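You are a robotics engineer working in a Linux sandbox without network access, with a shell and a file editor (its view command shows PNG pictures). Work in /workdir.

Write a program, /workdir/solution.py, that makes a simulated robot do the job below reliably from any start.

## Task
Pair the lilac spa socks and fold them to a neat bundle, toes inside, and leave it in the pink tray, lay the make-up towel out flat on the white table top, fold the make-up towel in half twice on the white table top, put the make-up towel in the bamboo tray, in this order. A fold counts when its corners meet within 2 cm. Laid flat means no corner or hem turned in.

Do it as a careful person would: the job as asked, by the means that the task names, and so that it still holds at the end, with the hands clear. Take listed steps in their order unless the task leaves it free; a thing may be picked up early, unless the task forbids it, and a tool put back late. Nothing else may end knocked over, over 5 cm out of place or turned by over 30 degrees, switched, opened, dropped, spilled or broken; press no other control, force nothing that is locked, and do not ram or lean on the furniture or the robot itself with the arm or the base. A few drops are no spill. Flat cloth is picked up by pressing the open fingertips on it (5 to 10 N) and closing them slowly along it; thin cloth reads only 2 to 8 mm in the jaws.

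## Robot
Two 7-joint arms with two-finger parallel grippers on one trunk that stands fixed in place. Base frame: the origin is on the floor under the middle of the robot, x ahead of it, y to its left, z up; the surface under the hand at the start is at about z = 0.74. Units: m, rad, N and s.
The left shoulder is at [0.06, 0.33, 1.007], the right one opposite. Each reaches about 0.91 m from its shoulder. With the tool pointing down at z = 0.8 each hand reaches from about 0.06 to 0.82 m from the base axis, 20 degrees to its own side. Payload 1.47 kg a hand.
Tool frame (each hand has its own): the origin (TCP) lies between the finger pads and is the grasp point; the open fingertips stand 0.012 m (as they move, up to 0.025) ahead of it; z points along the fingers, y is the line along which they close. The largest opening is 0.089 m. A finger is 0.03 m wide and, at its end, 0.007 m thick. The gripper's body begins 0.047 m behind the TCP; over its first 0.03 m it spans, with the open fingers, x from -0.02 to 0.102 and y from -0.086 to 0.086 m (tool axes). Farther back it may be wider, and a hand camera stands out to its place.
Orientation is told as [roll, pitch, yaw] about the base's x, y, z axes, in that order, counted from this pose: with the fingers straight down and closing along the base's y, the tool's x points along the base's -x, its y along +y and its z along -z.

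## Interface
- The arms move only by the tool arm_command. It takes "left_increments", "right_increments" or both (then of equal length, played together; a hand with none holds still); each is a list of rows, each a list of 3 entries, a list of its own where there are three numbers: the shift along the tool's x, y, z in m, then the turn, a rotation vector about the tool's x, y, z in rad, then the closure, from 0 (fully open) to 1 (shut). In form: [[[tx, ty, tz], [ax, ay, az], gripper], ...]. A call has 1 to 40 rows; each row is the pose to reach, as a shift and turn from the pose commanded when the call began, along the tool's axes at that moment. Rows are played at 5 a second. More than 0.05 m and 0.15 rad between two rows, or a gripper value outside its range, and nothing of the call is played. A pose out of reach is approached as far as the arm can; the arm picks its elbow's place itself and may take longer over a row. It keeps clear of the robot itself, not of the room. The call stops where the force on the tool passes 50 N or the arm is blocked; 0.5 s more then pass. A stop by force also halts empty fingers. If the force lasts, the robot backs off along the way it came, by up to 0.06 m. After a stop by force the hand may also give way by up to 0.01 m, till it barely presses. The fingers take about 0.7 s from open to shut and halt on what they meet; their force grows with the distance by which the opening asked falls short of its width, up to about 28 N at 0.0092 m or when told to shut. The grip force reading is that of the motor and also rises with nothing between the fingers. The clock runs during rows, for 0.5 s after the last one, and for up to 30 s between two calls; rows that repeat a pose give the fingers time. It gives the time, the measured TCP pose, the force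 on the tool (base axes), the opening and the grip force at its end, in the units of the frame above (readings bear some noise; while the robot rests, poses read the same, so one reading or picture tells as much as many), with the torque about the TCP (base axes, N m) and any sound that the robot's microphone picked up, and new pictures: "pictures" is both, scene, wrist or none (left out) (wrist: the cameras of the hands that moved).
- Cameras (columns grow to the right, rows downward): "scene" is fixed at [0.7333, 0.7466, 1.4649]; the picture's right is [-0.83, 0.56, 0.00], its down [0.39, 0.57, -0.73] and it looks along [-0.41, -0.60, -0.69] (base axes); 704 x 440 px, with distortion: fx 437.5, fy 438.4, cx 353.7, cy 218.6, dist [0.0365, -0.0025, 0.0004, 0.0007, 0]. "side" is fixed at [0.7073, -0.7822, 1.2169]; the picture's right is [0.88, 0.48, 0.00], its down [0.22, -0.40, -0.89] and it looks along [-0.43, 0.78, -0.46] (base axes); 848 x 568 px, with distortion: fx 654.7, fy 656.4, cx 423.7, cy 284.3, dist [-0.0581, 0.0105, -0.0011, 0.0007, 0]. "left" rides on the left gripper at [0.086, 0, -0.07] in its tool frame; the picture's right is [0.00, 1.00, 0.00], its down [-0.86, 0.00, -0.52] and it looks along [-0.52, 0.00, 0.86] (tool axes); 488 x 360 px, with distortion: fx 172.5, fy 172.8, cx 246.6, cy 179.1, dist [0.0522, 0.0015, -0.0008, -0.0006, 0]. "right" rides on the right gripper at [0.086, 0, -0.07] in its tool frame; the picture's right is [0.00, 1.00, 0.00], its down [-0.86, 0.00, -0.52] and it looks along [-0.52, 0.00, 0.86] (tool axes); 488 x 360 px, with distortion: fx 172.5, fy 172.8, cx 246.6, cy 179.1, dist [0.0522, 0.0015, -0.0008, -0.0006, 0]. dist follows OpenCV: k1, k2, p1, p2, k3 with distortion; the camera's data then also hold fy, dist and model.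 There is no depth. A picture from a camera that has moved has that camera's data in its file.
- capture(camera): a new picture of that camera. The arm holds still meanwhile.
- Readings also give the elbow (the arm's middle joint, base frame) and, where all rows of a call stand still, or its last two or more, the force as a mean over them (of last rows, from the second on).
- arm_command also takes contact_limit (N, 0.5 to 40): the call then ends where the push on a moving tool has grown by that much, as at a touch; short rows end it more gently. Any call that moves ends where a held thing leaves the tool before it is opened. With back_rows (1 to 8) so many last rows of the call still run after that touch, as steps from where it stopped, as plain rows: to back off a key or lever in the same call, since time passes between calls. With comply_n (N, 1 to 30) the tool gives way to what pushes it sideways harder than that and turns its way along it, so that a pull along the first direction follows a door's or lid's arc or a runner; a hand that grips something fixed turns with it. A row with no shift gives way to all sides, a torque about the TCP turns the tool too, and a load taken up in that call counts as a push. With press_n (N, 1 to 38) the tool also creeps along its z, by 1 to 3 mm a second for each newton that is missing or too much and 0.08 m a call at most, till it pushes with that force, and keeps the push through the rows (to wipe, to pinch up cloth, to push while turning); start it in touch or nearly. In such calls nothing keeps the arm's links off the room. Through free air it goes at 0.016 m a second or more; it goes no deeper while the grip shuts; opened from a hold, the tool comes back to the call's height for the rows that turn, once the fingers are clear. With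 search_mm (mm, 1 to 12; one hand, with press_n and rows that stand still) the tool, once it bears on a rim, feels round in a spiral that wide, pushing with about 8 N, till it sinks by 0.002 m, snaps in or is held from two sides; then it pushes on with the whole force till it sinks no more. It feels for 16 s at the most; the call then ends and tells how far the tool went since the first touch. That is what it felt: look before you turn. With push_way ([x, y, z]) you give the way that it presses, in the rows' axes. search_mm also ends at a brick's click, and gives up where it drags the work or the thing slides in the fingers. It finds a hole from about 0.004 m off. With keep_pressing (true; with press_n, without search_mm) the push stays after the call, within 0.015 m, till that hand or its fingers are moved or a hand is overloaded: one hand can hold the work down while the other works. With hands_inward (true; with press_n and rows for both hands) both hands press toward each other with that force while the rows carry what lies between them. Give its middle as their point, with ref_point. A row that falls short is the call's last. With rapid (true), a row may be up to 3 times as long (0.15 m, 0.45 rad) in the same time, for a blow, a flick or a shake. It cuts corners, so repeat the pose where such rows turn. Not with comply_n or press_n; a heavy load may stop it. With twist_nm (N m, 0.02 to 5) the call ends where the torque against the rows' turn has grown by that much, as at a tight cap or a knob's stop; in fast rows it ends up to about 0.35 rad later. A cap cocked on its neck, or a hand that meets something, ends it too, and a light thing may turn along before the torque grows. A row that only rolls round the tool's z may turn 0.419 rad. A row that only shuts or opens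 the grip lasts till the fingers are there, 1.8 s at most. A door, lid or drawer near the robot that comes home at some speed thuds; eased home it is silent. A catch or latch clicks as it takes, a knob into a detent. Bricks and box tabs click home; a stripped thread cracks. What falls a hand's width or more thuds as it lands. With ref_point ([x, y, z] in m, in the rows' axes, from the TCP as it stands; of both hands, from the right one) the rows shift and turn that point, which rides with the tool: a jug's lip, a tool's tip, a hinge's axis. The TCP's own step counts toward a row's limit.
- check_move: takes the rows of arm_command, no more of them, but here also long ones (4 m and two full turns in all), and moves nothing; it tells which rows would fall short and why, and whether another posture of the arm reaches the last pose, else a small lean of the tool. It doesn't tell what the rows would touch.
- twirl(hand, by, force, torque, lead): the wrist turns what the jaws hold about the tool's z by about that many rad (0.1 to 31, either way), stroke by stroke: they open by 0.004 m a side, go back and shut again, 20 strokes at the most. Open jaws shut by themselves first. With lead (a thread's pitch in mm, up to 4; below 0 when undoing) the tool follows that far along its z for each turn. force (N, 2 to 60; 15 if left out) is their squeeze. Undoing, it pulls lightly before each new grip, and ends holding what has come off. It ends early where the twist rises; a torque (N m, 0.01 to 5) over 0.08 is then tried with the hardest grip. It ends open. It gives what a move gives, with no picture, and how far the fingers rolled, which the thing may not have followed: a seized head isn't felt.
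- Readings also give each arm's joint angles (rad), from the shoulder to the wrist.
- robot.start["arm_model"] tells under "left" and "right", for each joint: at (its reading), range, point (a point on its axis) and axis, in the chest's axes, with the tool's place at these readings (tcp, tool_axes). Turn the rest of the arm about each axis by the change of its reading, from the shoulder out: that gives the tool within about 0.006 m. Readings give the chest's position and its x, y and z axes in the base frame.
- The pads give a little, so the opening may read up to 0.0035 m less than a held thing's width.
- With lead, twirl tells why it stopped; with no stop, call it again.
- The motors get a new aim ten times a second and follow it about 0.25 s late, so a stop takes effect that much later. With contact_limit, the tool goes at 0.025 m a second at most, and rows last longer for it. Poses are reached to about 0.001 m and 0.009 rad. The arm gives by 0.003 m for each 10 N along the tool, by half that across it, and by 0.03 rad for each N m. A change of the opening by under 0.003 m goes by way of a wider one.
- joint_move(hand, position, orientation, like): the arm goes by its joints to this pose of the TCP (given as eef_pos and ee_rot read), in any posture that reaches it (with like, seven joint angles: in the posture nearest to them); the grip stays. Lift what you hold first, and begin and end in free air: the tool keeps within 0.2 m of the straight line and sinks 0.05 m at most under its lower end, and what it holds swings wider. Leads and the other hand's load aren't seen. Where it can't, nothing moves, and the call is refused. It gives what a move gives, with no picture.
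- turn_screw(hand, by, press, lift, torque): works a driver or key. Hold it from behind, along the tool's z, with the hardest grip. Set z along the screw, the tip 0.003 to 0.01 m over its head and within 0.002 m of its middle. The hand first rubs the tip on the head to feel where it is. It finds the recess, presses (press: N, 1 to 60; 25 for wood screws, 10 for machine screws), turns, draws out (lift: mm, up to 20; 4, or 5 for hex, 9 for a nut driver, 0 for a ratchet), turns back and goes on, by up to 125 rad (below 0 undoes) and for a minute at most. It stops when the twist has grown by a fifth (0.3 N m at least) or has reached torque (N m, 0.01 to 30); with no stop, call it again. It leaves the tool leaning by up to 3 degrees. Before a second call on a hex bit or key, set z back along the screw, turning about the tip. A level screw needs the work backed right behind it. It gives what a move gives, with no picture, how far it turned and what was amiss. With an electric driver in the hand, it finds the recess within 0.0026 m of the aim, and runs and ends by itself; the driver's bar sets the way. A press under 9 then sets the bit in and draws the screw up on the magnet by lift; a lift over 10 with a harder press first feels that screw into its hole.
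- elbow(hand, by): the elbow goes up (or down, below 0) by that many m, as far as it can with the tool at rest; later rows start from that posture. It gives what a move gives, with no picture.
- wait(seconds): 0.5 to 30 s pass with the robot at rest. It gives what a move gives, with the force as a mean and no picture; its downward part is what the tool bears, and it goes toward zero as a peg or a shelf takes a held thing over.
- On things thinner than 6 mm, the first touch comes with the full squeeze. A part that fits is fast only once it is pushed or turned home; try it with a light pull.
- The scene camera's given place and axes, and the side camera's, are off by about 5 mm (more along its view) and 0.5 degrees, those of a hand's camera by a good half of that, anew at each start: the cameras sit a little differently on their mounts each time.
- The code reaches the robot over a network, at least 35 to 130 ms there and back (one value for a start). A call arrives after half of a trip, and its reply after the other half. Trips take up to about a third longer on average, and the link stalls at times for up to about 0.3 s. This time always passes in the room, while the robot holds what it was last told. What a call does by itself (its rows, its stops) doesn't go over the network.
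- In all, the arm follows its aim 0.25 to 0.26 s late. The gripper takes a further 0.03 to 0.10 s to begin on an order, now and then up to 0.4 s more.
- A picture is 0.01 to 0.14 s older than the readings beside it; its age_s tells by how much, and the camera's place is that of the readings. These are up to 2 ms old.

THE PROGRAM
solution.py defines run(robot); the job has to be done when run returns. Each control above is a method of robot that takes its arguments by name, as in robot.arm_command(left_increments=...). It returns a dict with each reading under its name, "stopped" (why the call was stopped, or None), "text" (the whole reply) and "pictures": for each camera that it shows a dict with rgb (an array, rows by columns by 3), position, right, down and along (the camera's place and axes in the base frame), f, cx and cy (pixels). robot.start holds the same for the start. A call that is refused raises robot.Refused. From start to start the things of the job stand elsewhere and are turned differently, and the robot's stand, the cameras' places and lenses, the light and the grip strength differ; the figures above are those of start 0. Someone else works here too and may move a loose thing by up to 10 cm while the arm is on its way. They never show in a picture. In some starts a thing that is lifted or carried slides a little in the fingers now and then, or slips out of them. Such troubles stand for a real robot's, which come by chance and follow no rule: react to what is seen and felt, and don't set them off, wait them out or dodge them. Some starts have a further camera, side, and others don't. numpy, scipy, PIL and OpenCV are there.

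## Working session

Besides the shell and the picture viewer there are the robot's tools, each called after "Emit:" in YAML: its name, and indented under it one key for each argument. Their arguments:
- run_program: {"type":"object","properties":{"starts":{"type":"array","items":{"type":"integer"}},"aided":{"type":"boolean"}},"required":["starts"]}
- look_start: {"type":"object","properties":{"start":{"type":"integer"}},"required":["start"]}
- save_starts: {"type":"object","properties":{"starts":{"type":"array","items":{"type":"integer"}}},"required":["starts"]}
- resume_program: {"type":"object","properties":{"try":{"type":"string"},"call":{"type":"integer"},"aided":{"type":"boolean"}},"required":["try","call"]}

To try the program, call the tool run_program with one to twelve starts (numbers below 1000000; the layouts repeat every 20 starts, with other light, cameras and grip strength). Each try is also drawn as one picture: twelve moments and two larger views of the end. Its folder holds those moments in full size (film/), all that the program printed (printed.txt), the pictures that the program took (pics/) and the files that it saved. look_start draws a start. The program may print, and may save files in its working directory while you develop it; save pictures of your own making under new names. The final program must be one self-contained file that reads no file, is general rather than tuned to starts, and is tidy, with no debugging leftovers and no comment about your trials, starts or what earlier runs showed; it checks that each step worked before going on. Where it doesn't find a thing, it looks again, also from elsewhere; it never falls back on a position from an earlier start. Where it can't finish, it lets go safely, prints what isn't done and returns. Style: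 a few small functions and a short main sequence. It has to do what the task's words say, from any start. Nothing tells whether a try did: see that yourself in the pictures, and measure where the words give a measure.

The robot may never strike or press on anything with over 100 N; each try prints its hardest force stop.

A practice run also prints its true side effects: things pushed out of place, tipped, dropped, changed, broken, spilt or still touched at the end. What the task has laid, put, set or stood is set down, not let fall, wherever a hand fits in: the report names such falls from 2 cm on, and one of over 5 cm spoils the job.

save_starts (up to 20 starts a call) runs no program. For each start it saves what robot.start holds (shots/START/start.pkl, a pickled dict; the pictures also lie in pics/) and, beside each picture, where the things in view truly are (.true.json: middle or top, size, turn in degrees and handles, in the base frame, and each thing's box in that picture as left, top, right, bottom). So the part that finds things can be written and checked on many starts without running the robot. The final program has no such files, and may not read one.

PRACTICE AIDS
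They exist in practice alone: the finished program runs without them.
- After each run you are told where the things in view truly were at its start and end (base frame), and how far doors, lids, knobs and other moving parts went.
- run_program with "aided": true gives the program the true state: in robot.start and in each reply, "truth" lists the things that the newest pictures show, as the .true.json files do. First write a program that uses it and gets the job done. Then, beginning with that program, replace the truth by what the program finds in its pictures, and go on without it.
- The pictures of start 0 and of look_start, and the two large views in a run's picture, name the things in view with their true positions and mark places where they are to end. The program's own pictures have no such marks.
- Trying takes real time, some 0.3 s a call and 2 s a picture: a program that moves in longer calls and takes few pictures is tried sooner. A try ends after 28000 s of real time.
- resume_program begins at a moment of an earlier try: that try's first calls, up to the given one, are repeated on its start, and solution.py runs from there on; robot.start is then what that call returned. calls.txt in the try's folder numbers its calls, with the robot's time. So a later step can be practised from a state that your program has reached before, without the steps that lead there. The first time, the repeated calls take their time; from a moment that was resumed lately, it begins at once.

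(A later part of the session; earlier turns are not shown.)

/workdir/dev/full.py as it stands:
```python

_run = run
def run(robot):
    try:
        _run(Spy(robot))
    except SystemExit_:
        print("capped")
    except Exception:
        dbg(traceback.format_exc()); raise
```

View /workdir/dev/a.png

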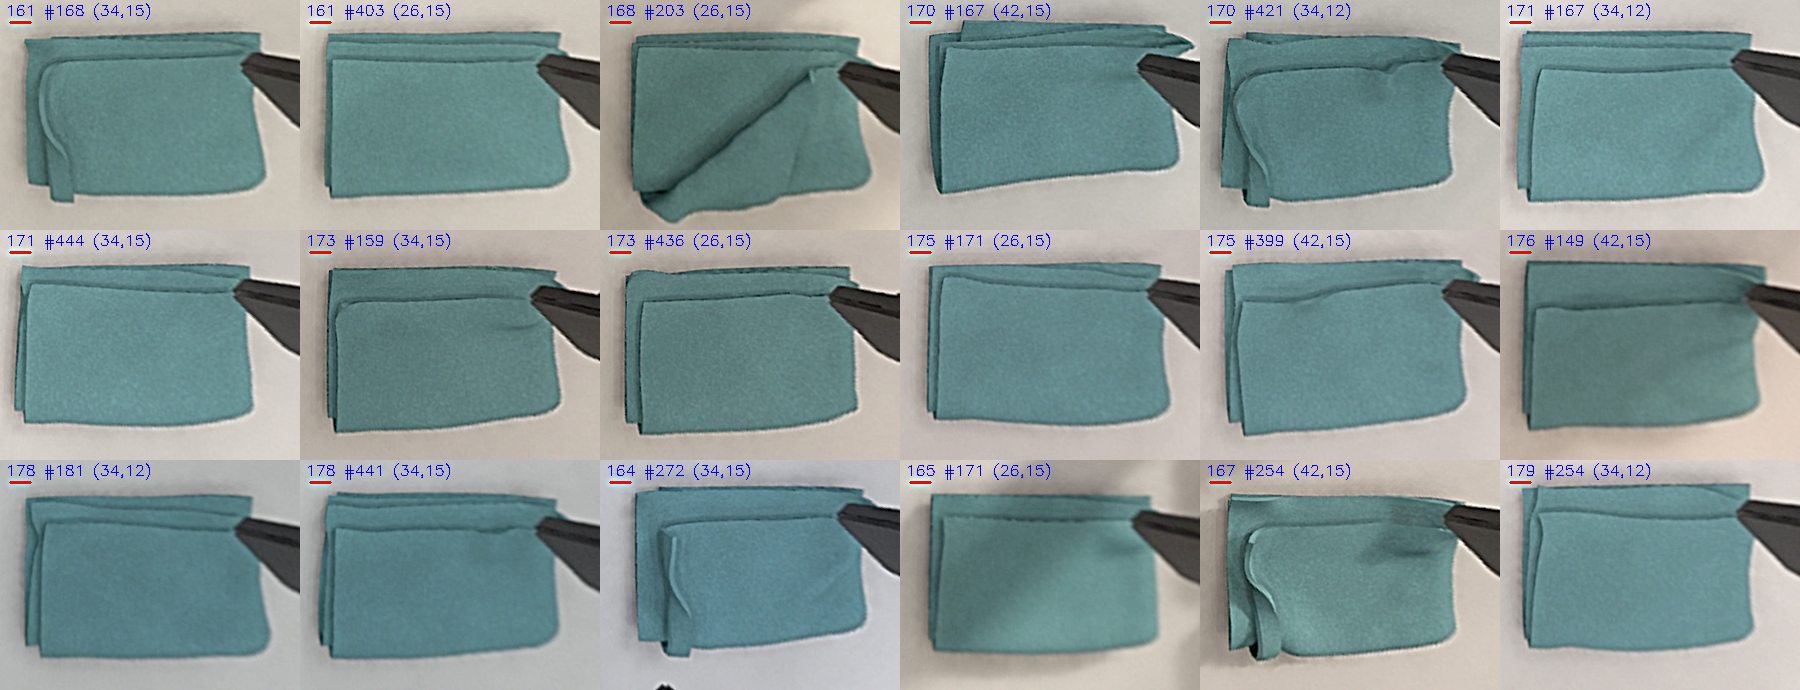

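```bash
cd /workdir && wc -l src/*.py dev/var.py dev/dbg.py dev/full.py && cat src/a_head.py src/b_geo.py src/f_cloth.py
```

```text
   32 src/a_head.py
   54 src/b_geo.py
  240 src/c_see.py
  117 src/d_sock_see.py
  125 src/e_arms.py
  377 src/f_cloth.py
  177 src/g_socks.py
  158 src/h_towel.py
   10 src/i_main.py
   80 dev/var.py
   37 dev/dbg.py
    9 dev/full.py
 1416 total
"""Pairs, folds and stows the spa socks, then spreads, folds and stows the make-up towel."""
import contextlib
import itertools
import math
import re

import cv2
import numpy as np
from scipy import ndimage, optimize, spatial
from scipy.spatial.transform import Rotation

HANDS = ("left", "right")
OTHER = {"left": "right", "right": "left"}
SIGN = {"left": 1, "right": -1}
SHOULDER = {"left": np.array([0.06, 0.33]), "right": np.array([0.06, -0.33])}
SHOULDER_Z = 1.007
DOWN = np.diag([-1.0, 1.0, -1.0])
X, Y = np.eye(2)
TABLE, NEAR_EDGE = 0.74, 0.21
OPEN = 0.089
FINGERTIP = 0.025

TOWEL = np.array([0.45, 0.29])
TRAYS = {"pink": (0.215, 0.195), "bamboo": (0.305, 0.225)}
TRAY_RIM, TRAY_FLOOR = 0.035, 0.006
ROUNDS = 12


class Mishap(Exception):
    """A step didn't go as planned, so the cloth has to be let go of and looked at afresh."""


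# ---------------------------------------------------------------- geometry

def unit(v):
    return np.asarray(v, float) / max(np.linalg.norm(v), 1e-9)


def way(angle):
    return np.array([math.cos(angle), math.sin(angle)])


def heading(v):
    return math.atan2(v[1], v[0])


def across(v):
    """The vector turned a quarter turn to its left."""
    return np.array([-v[1], v[0]])


def turned(points, angle):
    return np.asarray(points) @ np.array([way(angle), across(way(angle))])


def wrap(angle):
    return (angle + math.pi) % math.tau - math.pi


def gap(a, b):
    return float(np.linalg.norm(np.asarray(a) - b))


def at(point, height):
    """The place that high above a table point."""
    return np.array([point[0], point[1], TABLE + height])


def hand_axes(yaw, lean=(0.0, 0.0)):
    """Tool axes with the fingers down at that yaw, then leant so that they point towards lean (rad)."""
    tip = Rotation.from_rotvec([lean[1], -lean[0], 0.0])
    return (tip * Rotation.from_euler("z", yaw)).as_matrix() @ DOWN


def box(length, width):
    """Corners of a rectangle round the origin, with its length along x."""
    return np.array([(1, 1), (-1, 1), (-1, -1), (1, -1)]) * (length / 2, width / 2)


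def rim_points(polygon, step=0.002):
    """Evenly spaced points round a polygon."""
    closed = np.vstack([polygon, polygon[:1]])
    run = np.r_[0, np.cumsum(np.linalg.norm(np.diff(closed, axis=0), axis=1))]
    return np.column_stack([np.interp(np.arange(0, run[-1], step), run, column) for column in closed.T])


# ---------------------------------------------------------------- handling cloth

def survey(arms, y=-0.03):
    """Looks at the table from above with both hands."""
    paths = {hand: [Pose(at((0.43, y + 0.17 * SIGN[hand]), 0.415), SIGN[hand] * math.pi, 0.3 * X, OPEN)]
             for hand in HANDS}
    arms.move(paths)
    for hand in HANDS:
        arms.unwind(hand)
    arms.move(paths)
    return Table([arms.picture(hand) for hand in HANDS])


def find_cloth(arms, colour):
    """The table and the cloth of that colour on it, looked for from up to three places."""
    for y in (-0.03, 0.22, -0.28):
        table = survey(arms, y)
        mask = table.cloth(colour)
        if mask.any():
            return table, mask
    raise Mishap(f"no {colour} is to be seen")


def parked(hand):
    return Pose(at((0.38, 0.39 * SIGN[hand]), 0.4), SIGN[hand] * math.pi, (0, 0), OPEN)


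class Nip:
    """A pinch at the edge of cloth that is at most so thick: one fingertip holds it down at some depth, and the other
    sweeps the edge up to it. The wrist keeps room for the turn that is to follow on the way to the goal, and the
    camera keeps off the crowded side."""

    def __init__(self, hand, edge, inward, depth=0.034, thick=0.001, turn=0.0, goal=None, crowded=(0, 0)):
        self.hand, self.inward, self.depth, self.thick = hand, inward, depth, thick
        self.point, self.opening, self.rise = edge + depth * inward, depth + 0.012, 0.35 * thick
        middles = middle_yaw(hand, edge), middle_yaw(hand, edge if goal is None else goal) - turn
        yaws = [yaw for yaw in heading(inward) + math.pi * np.arange(-3.5, 4) if way(yaw) @ crowded >= 0]
        self.yaw = min(yaws, key=lambda yaw: max(abs(yaw - middle) for middle in middles))
        needed = in_reach(hand, np.r_[at(self.point, 0), 0, 0, 0, 0])[4:6]
        share = unit(needed) @ across(inward)
        self.tilt = across(inward) * np.linalg.norm(needed) * share / max(share ** 2, 0.25)

    def pose(self, inner, opening):
        """The pose with the inner fingertip at that place and the outer one lower by the cloth's thickness."""
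        lean = min(self.rise / (opening + 0.007), 2.2 * self.rise / self.opening, 0.55)
        along = hand_axes(0.0, lean * self.inward + self.tilt)[:, 2]
        closing = np.r_[math.cos(lean) * self.inward, math.sin(lean)]
        place = inner - opening / 2 * closing + 0.013 * (opening / OPEN) ** 2.5 * along
        return Pose(place, self.yaw, lean * self.inward + self.tilt, opening)

    def above(self, height):
        return self.pose(at(self.point, self.thick + height + 0.015 * np.linalg.norm(self.tilt)), self.opening)

    def closing(self, pressed):
        """The poses that shut the fingers, from the place at which they press on the cloth and feel its thickness."""
        inner = at(self.point, 0) + pressed - self.pose(at(self.point, 0), self.opening).parts[0]
        felt = inner[2] - TABLE - 0.015 * np.linalg.norm(self.tilt)
        dbg("THICK", round(felt, 4), self.thick, self.tilt.round(2))
        self.rise = np.clip(felt - 0.0005, self.rise, self.thick)
        return [self.pose(inner, opening) for opening in [*np.linspace(self.opening, 0, 8), 0]]


class Pleat(Nip):
    """A pinch within flat cloth: both fingertips slide alike, so that the ridge rises right over the point."""

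    def __init__(self, hand, point, square, opening):
        super().__init__(hand, point - (opening / 2 - 0.012) * square, square, opening - 0.012, 0.0)

    def pose(self, inner, opening):
        return super().pose(inner - np.r_[(self.opening - opening) / 2 * self.inward, 0], opening)


def press(arms, hands, force=6):
    """Sinks the open fingertips until they bear on what lies under them."""
    for _ in range(6):
        arms.move({hand: [Pose()] * 4 for hand in hands}, press_n=force)
        if all(arms.reply[hand + "_force"][2] > 0.6 * force for hand in hands):
            return
    raise Mishap("the fingers found nothing to press on")


def lift_check(arms, hands):
    arms.move({hand: [Pose(arms.place(hand) + [0, 0, 0.012]), Pose()] for hand in hands})
    if not all(arms.holds(hand) for hand in hands):
        raise Mishap("the fingers caught no cloth")


def check_unmoved(arms, nips, colour, mask):
    """Compares what the hovering hands see round their pinches with the map that these were planned on. A fresh map
    that shows the same as the one that was doubted last is trusted."""
    if (arms.doubted ^ mask).sum() < 0.06 * mask.sum():
        return
    for nip in nips:
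        close = Table([arms.picture(nip.hand)], (0.003 + nip.thick / 2,))
        distance = np.linalg.norm(GRID - nip.point, axis=2)
        differs = (close.mask(colour) ^ mask) & close.seen & (distance < (0.13 if nip.thick else 0.26))
        dbg("UNMOVED", nip.hand, round(float((clearance(~differs) - 0.02 * distance - 0.3 * nip.thick).max()), 4))
        if (clearance(~differs) > 0.008 + 0.02 * distance + 0.3 * nip.thick).sum() > 10:
            arms.doubted = mask
            raise Mishap(f"the {colour} has been moved")


def reach_for(arms, nips, colour, mask):
    """Brings the open fingertips down to their pinches; a hand that is idle gets out of the way."""
    arms.move({**{hand: [parked(hand)] for hand in HANDS if not arms.holds(hand)},
               **{nip.hand: [nip.above(0.11)] for nip in nips}})
    check_unmoved(arms, nips, colour, mask)
    arms.move({nip.hand: [nip.above(0.007), Pose()] for nip in nips}, 0.15)


def pinch(arms, nips, force):
    press(arms, [nip.hand for nip in nips], force)
    arms.move({nip.hand: nip.closing(arms.place(nip.hand)) for nip in nips}, press_n=force)


def take(arms, nips, colour, mask):
    """Pinches up the cloth with one hand or both."""
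    reach_for(arms, nips, colour, mask)
    pinch(arms, nips, 6)
    lift_check(arms, [nip.hand for nip in nips])
    shots(arms, [nip.hand for nip in nips])


def let_go(arms, away):
    """Opens the hands named and draws each off along its vector, which strokes the edge flat, and then upward."""
    arms.move({hand: [Pose(opening=max(arms.opening[hand], arms.width(hand) + 0.026)), Pose(),
                      Pose(arms.place(hand) + [*shift, 0.01]), Pose(arms.place(hand) + [*shift, 0.12])]
               for hand, shift in away.items()}, 0.13)


def put_down(arms):
    """After a mishap: draws the empty or lower hand back, then sets down on the table whatever is still held."""
    for hand in sorted(HANDS, key=lambda hand: (arms.holds(hand), arms.place(hand)[2])):
        place = arms.place(hand)
        try:
            if arms.holds(hand) and not arms.holds(OTHER[hand]) and place[2] > TABLE + 0.05:
                spot = np.clip(place[:2], (0.42, -0.15), (0.6, 0.08))
                arms.move({hand: [Pose([*spot, place[2]])]})
                arms.move({hand: [Pose(at(spot, 0.07), middle_yaw(hand, spot), (0, 0))]})
                arms.move({hand: [Pose(at(spot, 0.015))]}, contact_limit=3)
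            let_go(arms, {hand: (0.02 if arms.place(hand)[2] < TABLE + 0.1 else 0.12) * SIGN[hand] * Y})
            arms.unwind(hand)
            arms.move({hand: [parked(hand)]})
        except (Mishap, arms.robot.Refused):
            continue


def fold(arms, nips, creases, goals, colour, mask, under, lean=0.45):
    """Turns pinched edges over their crease points and holds them at their goals, on cloth that thick."""
    take(arms, nips, colour, mask)
    paths = {}
    for nip, crease, goal in zip(nips, creases, goals):
        reach, onward = gap(nip.point, crease), unit(goal - crease)
        end, yaw = goal - nip.depth * onward, nip.yaw + wrap(heading(onward) - heading(nip.inward))
        paths[nip.hand] = [Pose(at(nip.point + 0.24 * reach * nip.inward, 0.54 * reach)),
                           Pose(at(crease, 0.95 * reach + under / 2), (nip.yaw + yaw) / 2, (0, 0)),
                           Pose(at(end - 0.4 * reach * onward, under + 0.6 * reach), yaw, -0.67 * lean * onward),
                           Pose(at(end - 0.06 * reach * onward, under + 0.2 * reach), yaw, -lean * onward),
                           Pose(at(end, under + 0.008))]
    arms.move({hand: path[:3] for hand, path in paths.items()}, 0.12)
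    shots(arms, paths)
    arms.move({hand: path[3:] for hand, path in paths.items()}, 0.1)
    shots(arms, paths)


def drape(arms, ends, trailing, hang, under=0.0, run_up=0.08, lean=0.3):
    """Lays cloth that hangs so far from the hands, by drawing it to their end points while it trails behind."""
    arms.move({hand: [Pose(at(end + (hang + run_up) * trailing, hang + 0.084 - 0.3 * run_up), None, lean * trailing),
                      Pose(), Pose()] for hand, end in ends.items()}, 0.17)
    shots(arms, [])
    arms.move({hand: [Pose(at(end + (hang - 0.03) * trailing, hang - 0.03), None, lean * trailing),
                      Pose(at(end + 0.03 * trailing, under + 0.025), None, 0.67 * lean * trailing),
                      Pose(at(end, under + 0.01))] for hand, end in ends.items()}, 0.14)
    shots(arms, [])


def stretch(arms, y, most):
    """Draws the hands apart until the cloth between them is taut; gives their places for a little slack."""
    arms.move({hand: [Pose([*arms.place(hand)[:1], y + SIGN[hand] * most / 2, arms.place(hand)[2]])]
               for hand in HANDS}, 0.03, contact_limit=1.8)
    half = gap(arms.place("left"), arms.place("right")) / 2 - 0.006
    dbg("SPAN", 2 * half + 0.012)
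    return {hand: SIGN[hand] * half * Y for hand in HANDS}


def pinch_heap(arms, hand, spot, closing):
    """Pinches up cloth of unknown height from above."""
    arms.move({hand: [Pose(at(spot, 0.2), Nip(hand, spot, closing).yaw, (0, 0), 0.06), Pose(at(spot, 0.06))],
               OTHER[hand]: [parked(OTHER[hand]), Pose()]})
    arms.move({hand: [Pose(at(spot, 0.008))]}, contact_limit=5)
    press(arms, [hand])
    arms.move({hand: [Pose(opening=opening) for opening in (0.045, 0.03, 0.015, 0)]}, press_n=6)
    lift_check(arms, [hand])


# ---------------------------------------------------------------- the trays

class Tray:
    """A tray, whose middle and long axis are looked for with the left hand from up to three places."""

    def __init__(self, arms, colour):
        self.colour = colour
        arms.unwind("left")
        for spot in ((0.48, 0.36), (0.52, 0.5), (0.45, 0.2)):
            arms.move({"left": [Pose(at(spot, 0.4), math.pi / 2, (0.15, 0), OPEN)], "right": [parked("right")]})
            found = find_tray(arms.picture("left"), colour)
            if found:
                self.centre, self.axis = found
                return
        raise Mishap(f"the {colour} tray isn't to be seen")

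    def update(self, pic):
        self.centre, self.axis = find_tray(pic, self.colour, (self.centre, self.axis))

    def footprint(self):
        return paint(self.centre + turned(box(*TRAYS[self.colour]), heading(self.axis)))

    def cloth(self, arms, colour):
        """Looks into the tray; gives the cloth of that colour in and around it."""
        out = unit(self.centre - SHOULDER["left"])
        arms.move({"left": [Pose(at(self.centre - 0.08 * out, 0.3), middle_yaw("left", self.centre), 0.45 * out, OPEN)]})
        pic = arms.picture("left")
        self.update(pic)
        return Table([pic], (TRAY_FLOOR + 0.01,)).cloth(colour, self.footprint())


def half_turn(old, new):
    """The least turn that brings one axis into line with another."""
    return wrap(2 * (heading(new) - heading(old))) / 2


def lay_in_tray(arms, tray, colour, mask, inward, thick, depth, lean=0.3, aside=0.0):
    """Grips all layers of folded cloth from one side and sets it down in the tray; gives the way in which the cloth
    then lies from its gripped edge."""
    pack = Patch(mask)
    edge = edge_of(mask, pack.centre - aside * across(inward), -inward, 0.06)
    turn = min(half_turn(pack.axis, tray.axis) + math.pi * np.array([-1, 0, 1]),
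               key=lambda turn: 0.006 * abs(turn) + overreach("left", tray.centre + turned(edge - pack.centre, turn)))
    nip = Nip("left", edge, inward, depth, thick, turn, tray.centre)
    hang = gap(nip.point, edge_of(mask, pack.centre, inward, 0.06))
    take(arms, [nip], colour, mask)
    height = 0.06 + 1.3 * hang
    arms.move({"left": [Pose(at(nip.point + 0.3 * hang * inward, height), None, lean * inward),
                        Pose(at(tray.centre, height), nip.yaw + turn, lean * turned(inward, turn))]}, 0.13)
    tray.update(arms.picture("left"))
    shots(arms, [])
    turn += half_turn(turned(pack.axis, turn), tray.axis)
    end, inward = tray.centre + turned(nip.point - pack.centre, turn), turned(inward, turn)
    touch = end + (hang - 0.008 - 0.04 * lean) * inward
    arms.move({"left": [Pose(at(touch, height), nip.yaw + turn, lean * inward),
                        Pose(at(touch, hang + 0.026 - 0.02 * lean)),
                        Pose(at(end, TRAY_FLOOR + 0.01 + thick / 2), None, min(0.83 * lean, 0.4) * inward)]}, 0.08)
    shots(arms, ["left"])
    arms.move({"left": [Pose(at(end - 0.015 * inward, TRAY_FLOOR + 0.012 + thick / 2), opening=0.04)]})
    let_go(arms, {"left": 0 * inward})
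    return inward


def empty_tray(arms, tray, colour):
    """Brings cloth that lies in the tray or over its rim back to the table."""
    for _ in range(4):
        mask, inside = tray.cloth(arms, colour), tray.footprint()
        if not (mask & inside).any():
            return
        depth = np.minimum(clearance(~mask), clearance(inside) + clearance(~inside) - 0.04)
        spot = GRID[np.unravel_index(depth.argmax(), depth.shape)]
        dbg("EMPTY", spot)
        with contextlib.suppress(Mishap):
            pinch_heap(arms, "left", spot, across(unit(spot - SHOULDER["left"])))
            arms.move({"left": [Pose(at(spot, 0.38), None, (0, 0))]}, 0.15)
        put_down(arms)


def stow(arms, colour, tray_colour, mask, grip, intact):
    """Puts folded cloth in a tray and tells whether it lies inside, still intact. If not, it is taken out again."""
    tray = Tray(arms, tray_colour)
    try:
        lay_in_tray(arms, tray, colour, mask, *grip)
        mask = tray.cloth(arms, colour)
        dbg("TRAY", tray_colour, "end", tray.centre.round(3), round(area(mask & ~tray.footprint()), 4), mask.any() and [round(float(v), 3) for v in (Patch(mask).length, Patch(mask).width, Patch(mask).filled, area(mask))])
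        if mask.any() and area(mask & ~tray.footprint()) < 0.0005 and intact(Patch(mask)):
            return True
    except Mishap as mishap:
        dbg("MISHAP", mishap)
        put_down(arms)
    empty_tray(arms, tray, colour)
    return False


# ---------------------------------------------------------------- finding the ends of crumpled cloth in the air

HANG = np.array([0.46, -0.03])
HANG_HEIGHT = 0.71


def hanging(hand):
    return Pose(at(HANG, HANG_HEIGHT), middle_yaw(hand, HANG), 1.3 * unit(HANG - SHOULDER[hand]))


def passing(hand, length):
    """A pose halfway up, near enough to the other hand's for cloth of that length."""
    return Pose(at(HANG + min(0.13, 0.4 * length) * SIGN[hand] * Y, 0.41), SIGN[hand] * 3.2,
                0.9 * unit(HANG - SHOULDER[hand]))


def watching(hand, x=0.0, height=0.41):
    """A pose beside the hanging cloth, with the camera below the fingers and looking level."""
    return Pose(at(HANG + (x, 0.2 * SIGN[hand]), height), SIGN[hand] * 1.5 * math.pi, -1.1 * SIGN[hand] * Y, OPEN)


def lowest_tip(pics, colour, depth):
    """The lowest place of the hanging cloth: the bottom of the space that has its colour in all pictures."""
    space = at(HANG, 0) + np.moveaxis(np.mgrid[-0.17:0.15:0.004, -depth:depth:0.004, 0.06:0.68:0.004], 0, -1)
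    hull = np.all([View(pic, space.reshape(-1, *space.shape[2:])).shows(colour) for pic in pics], 0)
    labels, count = ndimage.label(hull.reshape(space.shape[:3]))
    points = space[labels == 1 + np.bincount(labels.ravel())[1:].argmax()] if count else space[:0, 0, 0]
    if len(points) < 60:
        raise Mishap(f"no {colour} hangs from the hand")
    bottom = points[:, 2].min()
    return np.r_[points[points[:, 2] < bottom + 0.02, :2].mean(0), bottom]


def catch_tip(arms, hand, colour):
    """Grips the lowest tip of what hangs from the other hand; gives the length that hangs."""
    forward = np.array([0, -SIGN[hand], 0])
    for _ in range(3):
        arms.move({hand: [watching(hand)]})
        height = lowest_tip([arms.picture(hand)], colour, 0.004)[2] - TABLE
        pics = []
        for x in (-0.13, 0.09):
            arms.move({hand: [watching(hand, x, height + 0.05), Pose(), Pose()]})
            pics.append(arms.picture(hand))
        tip = lowest_tip(pics, colour, 0.15)
        dbg("TIP", tip.round(3), round(TABLE + HANG_HEIGHT - tip[2], 3))
        aim = tip + [0, 0, 0.009] + 0.028 * forward
        arms.move({hand: [Pose(aim - 0.1 * forward, None, 1.25 * forward[:2])]})
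        arms.move({hand: [Pose(aim), Pose(), Pose(opening=0)]}, 0.12)
        if arms.holds(hand):
            return TABLE + HANG_HEIGHT - tip[2]
        arms.move({hand: [Pose(opening=OPEN), Pose(aim - 0.12 * forward)]})
    raise Mishap(f"the hanging {colour} wasn't caught")


def pick_up_heap(arms, mask, taken, in_middle):
    """Hangs crumpled cloth from one hand, gripped near its rim or in its middle; gives that hand."""
    clear = clearance(taken)
    tips = [tip for tip in corners(mask) if sample(clear, tip.point)[0] > 0.05 and tip.point[0] > 0.29]
    if in_middle or not tips:
        depth = clearance(~mask) * (GRID[..., 0] > 0.27)
        spot, inward = GRID[np.unravel_index(depth.argmax(), depth.shape)], across(Patch(mask).axis)
    else:
        tip = min(tips, key=lambda tip: tip.angle)
        spot, inward = tip.point + 0.03 * tip.inward, tip.inward
    hand = "left" if spot[1] > 0 else "right"
    pinch_heap(arms, hand, spot, inward)
    arms.move({hand: [Pose(at(spot + 0.2 * (HANG - spot), 0.3)), hanging(hand)],
               OTHER[hand]: [Pose(), watching(OTHER[hand])]})
    return hand


def hold_by_ends(arms, upper, colour, full_length, y):
    """Passes hanging cloth from hand to hand by its lowest tip until the hands hold its two farthest ends."""
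    length = catch_tip(arms, OTHER[upper], colour)
    for _ in range(3):
        arms.move({hand: [passing(hand, length)] for hand in HANDS})
        arms.move({upper: [Pose(opening=OPEN), Pose(at(HANG + 0.23 * SIGN[upper] * Y, 0.41))]})
        arms.move({OTHER[upper]: [hanging(OTHER[upper])], upper: [watching(upper)]})
        length, upper = catch_tip(arms, upper, colour), OTHER[upper]
        if length > full_length - 0.035:
            break
    lower = OTHER[upper]
    arms.move({upper: [passing(upper, length)], lower: [Pose(at(HANG + 0.14 * SIGN[lower] * Y, 0.33))]})
    arms.move({hand: [Pose(at((0.5, y + SIGN[hand] * (length / 2 - 0.035)), 0.38), SIGN[hand] * 1.5 * math.pi,
                           -0.3 * SIGN[hand] * Y)] for hand in HANDS})
    return stretch(arms, y, length + 0.06)
```

```bash
cd /workdir && cat src/h_towel.py src/i_main.py dev/var.py dev/dbg.py dev/full.py dev/mk.sh
```

```text
# ---------------------------------------------------------------- the towel

TOWEL_ROUNDS = 30


def lies_flat(mask):
    """Whether the towel shows its full size and four whole corners."""
    found = corners(mask)
    if len(found) != 4 or area(mask) < 0.955 * TOWEL.prod():
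        return False
    sides = np.sort([gap(a.point, b.point) for a, b in zip(found, found[1:] + found[:1])])
    dbg("FLAT?", sides.round(3))
    return all(sides > TOWEL[[1, 1, 0, 0]] - 0.025) and all(abs(c.angle - 90) < 14 and c.missing < 0.008 for c in found)


def upper_hem(table, mask):
    """The two ends of the long hem that lies uppermost on a towel folded along its diagonal, and the way into it."""
    rim, inside, hems = outline(mask)[::2], clearance(~mask), []
    ends = rim[list(np.unravel_index(spatial.distance.cdist(rim, rim).argmax(), (len(rim),) * 2))]
    for corner in corners(mask):
        near, far = sorted(ends, key=lambda end: gap(end, corner.point))
        if gap(near, corner.point) > 0.17 and gap(far, corner.point) > 0.33:
            line, inward = np.linspace(corner.point, far, 200), across(unit(far - corner.point))
            hidden = line[sample(inside, line) > 0.015]
            contrast = table.line_contrast(hidden, inward) if len(hidden) > 30 else 0.03
            hems.append((contrast, corner.point, far, inward * np.sign(inward @ corner.inward)))
    dbg("HEMS", [(round(float(h[0]), 3), h[1].round(2).tolist(), round(gap(h[1], h[2]), 3)) for h in hems])
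    if not hems:
        raise Mishap("no long hem of the towel shows")
    return max(hems, key=lambda hem: hem[0])[1:]


def spread_by(arms, mask, room, one, two, inward):
    """Lifts the towel by the two ends of a long hem, draws it taut and lays it down on its other face."""
    left, right = sorted((one, two), key=lambda end: -end[1])
    along, turn = unit(left - right), wrap(math.pi / 2 - heading(left - right))
    nips = [Nip(hand, end - 0.014 * SIGN[hand] * along, inward, 0.03, 0.003, turn)
            for hand, end in zip(HANDS, (left, right))]
    take(arms, nips, "towel", mask)
    half, trailing = gap(left, right) / 2 - 0.05, -X * np.sign(turned(inward, turn)[0])
    arms.move({nip.hand: [Pose(at(nip.point - 0.008 * SIGN[nip.hand] * along + 0.03 * inward, 0.12)),
                          Pose(at((0.5, room[1] + SIGN[nip.hand] * half), 0.38), nip.yaw + turn, (0, 0))]
               for nip in nips}, 0.18)
    offsets, hang = stretch(arms, room[1], 2 * half + 0.12), TOWEL[1] - 0.022
    drape(arms, {hand: room + offset - (hang - TOWEL[1] / 2) * trailing for hand, offset in offsets.items()},
          trailing, hang, run_up=0.14, lean=0.55)
    let_go(arms, {hand: -0.035 * trailing for hand in HANDS})


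def open_out(arms, mask, taken, room, in_middle):
    """Finds a diagonal of the crumpled towel in the air, lays it down and spreads it by the hem that then shows."""
    offsets = hold_by_ends(arms, pick_up_heap(arms, mask, taken, in_middle), "towel", math.hypot(*TOWEL), room[1])
    drape(arms, {hand: room + offset - 0.1 * X for hand, offset in offsets.items()}, X, 0.25)
    let_go(arms, {hand: 0.025 * SIGN[hand] * Y for hand in HANDS})
    table, mask = find_cloth(arms, "towel")
    dbg("LOOK M")
    spread_by(arms, mask, room, *upper_hem(table, mask))


def flatten(arms, table, mask, tries):
    """One step towards a towel that lies flat."""
    taken = table.taken(but=mask)
    room = free_spot(taken, box(0.33, 0.58), (0.5, -0.05))[1]
    dbg("ROOM", room)
    pairs = [(a.flaw + b.flaw + abs(gap(a.point, b.point) - TOWEL[0] + 0.006) / 0.01, a, b)
             for a, b in itertools.combinations(corners(mask), 2) if abs(unit(a.point - b.point)[1]) > 0.3]
    flaw, a, b = min(pairs, key=lambda entry: entry[0], default=(99, None, None))
    dbg("PAIR", flaw)
    if flaw < 7 and area(mask) > 0.65 * TOWEL.prod():
        inward = across(unit(a.point - b.point))
        spread_by(arms, mask, room, a.point, b.point, inward * np.sign(inward @ (a.inward + b.inward)))
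    else:
        open_out(arms, mask, taken, room, in_middle=tries % 3 == 2)


def sight(arms, patch):
    """The towel's outline as seen from two opposite sides, so that the camera's errors cancel in a mean."""
    middle, sights = middle_yaw("left", patch.centre), []
    offset = (heading(across(patch.axis)) - middle) % math.pi
    for turn in np.clip([offset - math.pi, offset], -2.8, 2.8):
        arms.move({"left": [Pose(at(patch.centre, 0.31), middle + turn, (0, 0), OPEN)], "right": [parked("right")]})
        mask = Table([arms.picture("left")]).cloth("towel")
        if not mask.any():
            raise Mishap("the towel isn't where it was expected")
        sights.append(Patch(mask, patch.axis))
    arms.unwind("left")
    dbg("SIGHT", [[round(float(v), 4) for v in (s.length, s.width, s.filled)] for s in sights])
    return sights


def corner_of(sights, outward):
    return np.mean([patch.farthest(outward) for patch in sights], 0)


def fold_hanging(arms, mask, sights):
    """The first fold: lifts the towel by the middles of its long hems, so that its halves hang together, and lays
    it down with the crease to the left."""
    onward, pleats, points = sights[0].axis, [], {}
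    for hand in HANDS:
        out = -SIGN[hand] * across(onward)
        middle = (corner_of(sights, out + onward) + corner_of(sights, out - onward)) / 2
        point = edge_of(mask, middle - 0.04 * out, out) - 0.013 * out - 0.003 * onward
        pleats.append(Pleat(hand, point, onward, 0.05))
        points[hand] = point - 0.002 * out
    take(arms, pleats, "towel", mask)
    hang, shift = sights[0].length / 2 - 0.02, np.clip((0.535, 0.085) - sights[0].centre, (-0.04, 0.095), (0.04, 0.2))
    arms.move({hand: [Pose(at(point, hang + 0.06), None, (0, 0))] for hand, point in points.items()}, 0.13)
    drape(arms, {hand: point + shift for hand, point in points.items()}, -onward, hang, run_up=0.1, lean=0.5)
    let_go(arms, {hand: 0.035 * onward for hand in HANDS})


def fold_over(arms, mask, sights):
    """The second fold: turns the far edge over onto the near one. The hinder fingertips then push flat what stood
    between the fingers, skimming the pack so as not to drag it."""
    onward, nips, goals = -sights[0].axis, [], []
    depth, height = arms.variant[0], arms.variant[1]
    for hand, inset in zip(HANDS, (0.03, 0.02)):
        side = -SIGN[hand] * across(onward)
        start, goal = (corner_of(sights, side + out) + 0.002 * out - inset * side for out in (-onward, onward))
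        nips.append(Nip(hand, start, onward, depth, 0.007, crowded=-side))
        goals.append(goal)
    creases = [(nip.point - depth * onward + goal) / 2 for nip, goal in zip(nips, goals)]
    fold(arms, nips, creases, goals, "towel", mask, under=0.009, lean=0.27)
    arms.move({hand: [Pose(opening=arms.width(hand) + 0.008), Pose(),
                      Pose(at(goal + (0.012 - depth) * onward, height), None, (0, 0), 0.04)]
               for hand, goal in zip(HANDS, goals)}, 0.06)
    shots(arms, HANDS)
    arms.move({hand: [Pose(at(goal + 0.028 * onward, height))] for hand, goal in zip(HANDS, goals)}, 0.06)
    shots(arms, HANDS)
    arms.move({hand: [Pose(at(goal + 0.035 * onward, 0.12))] for hand, goal in zip(HANDS, goals)}, 0.13)


def towel_job(arms):
    """Spreads, folds and stows the towel; each round does the step that its present shape calls for."""
    folds = 0
    for tries in range(TOWEL_ROUNDS):
        try:
            table, mask = find_cloth(arms, "towel")
            patch = Patch(mask)
            dbg("LOOK", arms.robot.n, folds, round(area(mask), 4), round(patch.length, 3), round(patch.width, 3), round(patch.filled, 2), [(round(c.angle), round(1000 * c.missing)) for c in corners(mask)])
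            if lies_flat(mask):
                folds = 1
                fold_hanging(arms, mask, sight(arms, patch))
            elif folds and patch.measures(TOWEL[1], TOWEL[0] / 2, 0.02, 0.02):
                folds = 2
                next_variant(arms)
                fold_over(arms, mask, sight(arms, Patch(mask, X)))
            elif folds == 2 and patch.measures(TOWEL[0] / 2, TOWEL[1] / 2, 0.03, 0.045):
                if try_stows(arms, mask):
                    return True
                folds = 0
            else:
                folds = 0
                flatten(arms, table, mask, tries)
        except Mishap as mishap:
            dbg("MISHAP", mishap)
            put_down(arms)
    return False
# ---------------------------------------------------------------- the job

def run(robot):
    arms = Arms(robot)
    if not sock_job(arms):
        print("Not done: the socks aren't folded in the pink tray, and the towel wasn't begun.")
    elif not towel_job(arms):
        print("Not done: the socks are in the pink tray, but the towel isn't folded in the bamboo tray.")
    else:
        print("Done: the socks are in the pink tray and the towel is in the bamboo tray.")

def dump_socks(arms):
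    for _ in range(3):
        table = survey(arms); mask = table.cloth("sock") & (GRID[..., 1] < 0.3) & (GRID[..., 1] > -0.33)
        if area(mask) < 0.02: return
        socks, _ = fit_socks(mask, table.seen, 2 if area(mask) > 0.045 else 1)
        socks = sorted(socks, key=lambda s: s.ankle[0])
        spots = {h: max((s.ankle + 0.13 * s.leg, s.ankle + 0.12 * s.foot), key=lambda p: SIGN[h] * p[1]) for h, s in zip(HANDS, socks)}
        arms.move({h: [Pose(at(p, 0.12), None, (0, 0), 0.05), Pose(at(p, 0.01))] for h, p in spots.items()})
        press(arms, list(spots))
        arms.move({h: [Pose(opening=o) for o in (0.035, 0.02, 0.008, 0)] for h in spots}, press_n=6)
        goal = {"left": (0.33, 0.47), "right": (0.42, -0.6)}
        try:
            arms.move({h: [Pose(at(p, 0.36)), Pose(at(goal[h], 0.36)), Pose(at(goal[h], 0.1)), Pose(opening=OPEN), Pose(at(goal[h], 0.3))] for h, p in spots.items()}, 0.24)
        except Mishap:
            put_down(arms)


def inspect(arms, patch, inward, low=True):
    diag = unit(inward + across(inward)); point = patch.farthest(-diag)
    middle = middle_yaw("left", point); yaw = middle + np.clip(wrap(heading(diag) - middle), -2.6, 2.6)
    shots(arms, [])
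    arms.move({"left": [Pose(at(point + 0.05 * way(yaw), 0.14), yaw, (0, 0), OPEN), Pose()], "right": [parked("right"), Pose()]})
    arms.picture("left")
    arms.move({"left": [Pose(at(point - 0.02 * way(yaw), 0.08), yaw, 0.25 * way(yaw)), Pose()]})
    arms.picture("left")
    if low:
        yaw = middle + np.clip(wrap(heading(across(inward)) - middle), -2.6, 2.6)
        arms.move({"left": [Pose(at(point + 0.02 * inward - 0.02 * across(inward), 0.045), yaw, 0.4 * way(yaw)), Pose()]})
        arms.picture("left")
    dbg("INSPECT", [patch.centre.round(4).tolist(), point.round(4).tolist(), inward.round(3).tolist(), low])
    arms.move({"left": [Pose(at(point, 0.18), None, (0, 0))]}, 0.24)
    arms.unwind("left")

class Fake:
    def __init__(s, patch): s.centre, s.axis = np.array([0.5, np.clip(patch.centre[1], -0.05, 0.0)]), Y
    def update(s, pic): pass

FOLDS = [(0.034, 0.015), (0.026, 0.015), (0.042, 0.015), (0.034, 0.012)]
STOWS = [(0.055, 0.3, 0.0), (0.055, 0.3, 0.025), (0.07, 0.3, 0.0), (0.055, 0.65, 0.0), (0.045, 0.3, 0.012)]

def next_variant(arms):
    arms.variant = FOLDS[arms.k % 4]; arms.k += 1
    dbg("FOLD", arms.variant)

def try_stows(arms, mask):
    import time
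    for k in range(3):
        patch = Patch(mask); inward = -across(patch.axis)
        inspect(arms, patch, inward)
        if not patch.measures(TOWEL[0] / 2, TOWEL[1] / 2, 0.025, 0.04):
            dbg("SIDE ruined", k); return False
        late = time.time() - arms.robot.t0 > 2350
        if k == 2 and not late: return False
        grip = STOWS[arms.j % 5]; arms.j += 1
        dbg("SIDE", "B%d/%d/%d" % (1000 * grip[0], 10 * grip[1], 1000 * grip[2]), k)
        if late:
            tray = Tray(arms, "bamboo")
            inward = lay_in_tray(arms, tray, "towel", mask, inward, 0.012, *grip)
            mask = tray.cloth(arms, "towel"); p = Patch(mask)
            dbg("TRAY bamboo end", tray.centre.round(3), round(area(mask & ~tray.footprint()), 4), round(p.length, 3), round(p.width, 3), round(p.filled, 2))
            inspect(arms, p, inward, False)
            return True
        lay_in_tray(arms, Fake(patch), "towel", mask, inward, 0.012, *grip)
        _, mask = find_cloth(arms, "towel"); p = Patch(mask)
        dbg("LOOK", arms.robot.n, "V", round(area(mask), 4), round(p.length, 3), round(p.width, 3), round(p.filled, 2))

ORDER = [161, 168, 170, 171, 173, 175, 176, 178, 164, 165, 167, 179]

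def run(robot):
    try:
        arms = Arms(Spy(robot))
        arms.k = arms.j = ORDER.index(START)
        dump_socks(arms)
        dbg("VARIANT")
        print(towel_job(arms))
    except SystemExit_:
        print("capped")
    except Exception:
        dbg(traceback.format_exc()); raise


import os, traceback
START = int(os.getcwd().split("start")[-1]) if "_start" in os.getcwd() else 0
_log = open("log.txt", "w")
def dbg(*a, **k):
    print(*a, file=_log, flush=True)

def shots(arms, hands):
    for cam in [*hands, "side" if "side" in arms.robot.start["pictures"] else "scene"]:
        arms.robot.capture(camera=cam)

CAP = 3400
class SystemExit_(BaseException): pass
class Spy:
    def __init__(self, robot):
        self._r = robot; self.start = robot.start; self.Refused = robot.Refused; self.n = 0; self.p = 0; import time; self.t0 = time.time()
    def __getattr__(self, name):
        f = getattr(self._r, name)
        def call(**kw):
            import time as _t
            t0=_t.time()
            if t0 - self.t0 > CAP: raise SystemExit_()
            r = f(**kw); self.n += 1
            if name == "capture":
                self.p += 1
                dbg(f"  #{self.n} capture {kw['camera']} pic {self.p}", *([(t['name'][:4], t.get('centre'), t.get('corners'), t.get('top_z'), t.get('yaw')) for t in r.get('truth', []) if 'centre' in t and ('sock' in t['name'] or 'towel' in t['name'] or 'tray' in t['name'])]))
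            elif name == "check_move":
                dbg(f"  #{self.n} check_move", r["text"][:300].replace("\n"," | "))
            else:
                hs = [h for h in HANDS if h + "_increments" in kw] or HANDS
                o = {k: v for k, v in kw.items() if not k.endswith("_increments")}
                n = len(kw.get(hs[0] + "_increments", []))
                extra=[l for l in r["text"].split("\n") if not l.startswith(("stops so far","left_","right_","time:","chest","left joints","right joints"))]
                dbg(f"  #{self.n} [{r['time']:.1f}|{_t.time()-t0:.0f}] {name[:3]} {n} {o or ''}", *[f"{h[0].upper()} p={r[h+'_eef_pos']} r={r[h+'_ee_rot']} q={np.round(r[h+'_joint angles'],1).tolist()} F={r[h+'_force']} w={r[h+'_width']} g={r[h+'_gripper_force']}" for h in hs], *extra, flush=True)
            return r
        return call

_run = run
def run(robot):
    try:
        _run(Spy(robot))
    except SystemExit_:
        print("capped")
    except Exception:
        dbg(traceback.format_exc()); raise
cd /workdir; cat src/*.py dev/dbg.py dev/$1.py > solution.py; python -m pyflakes solution.py 2>/dev/null | head; python -c "import ast;ast.parse(open('solution.py').read())"; date
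```

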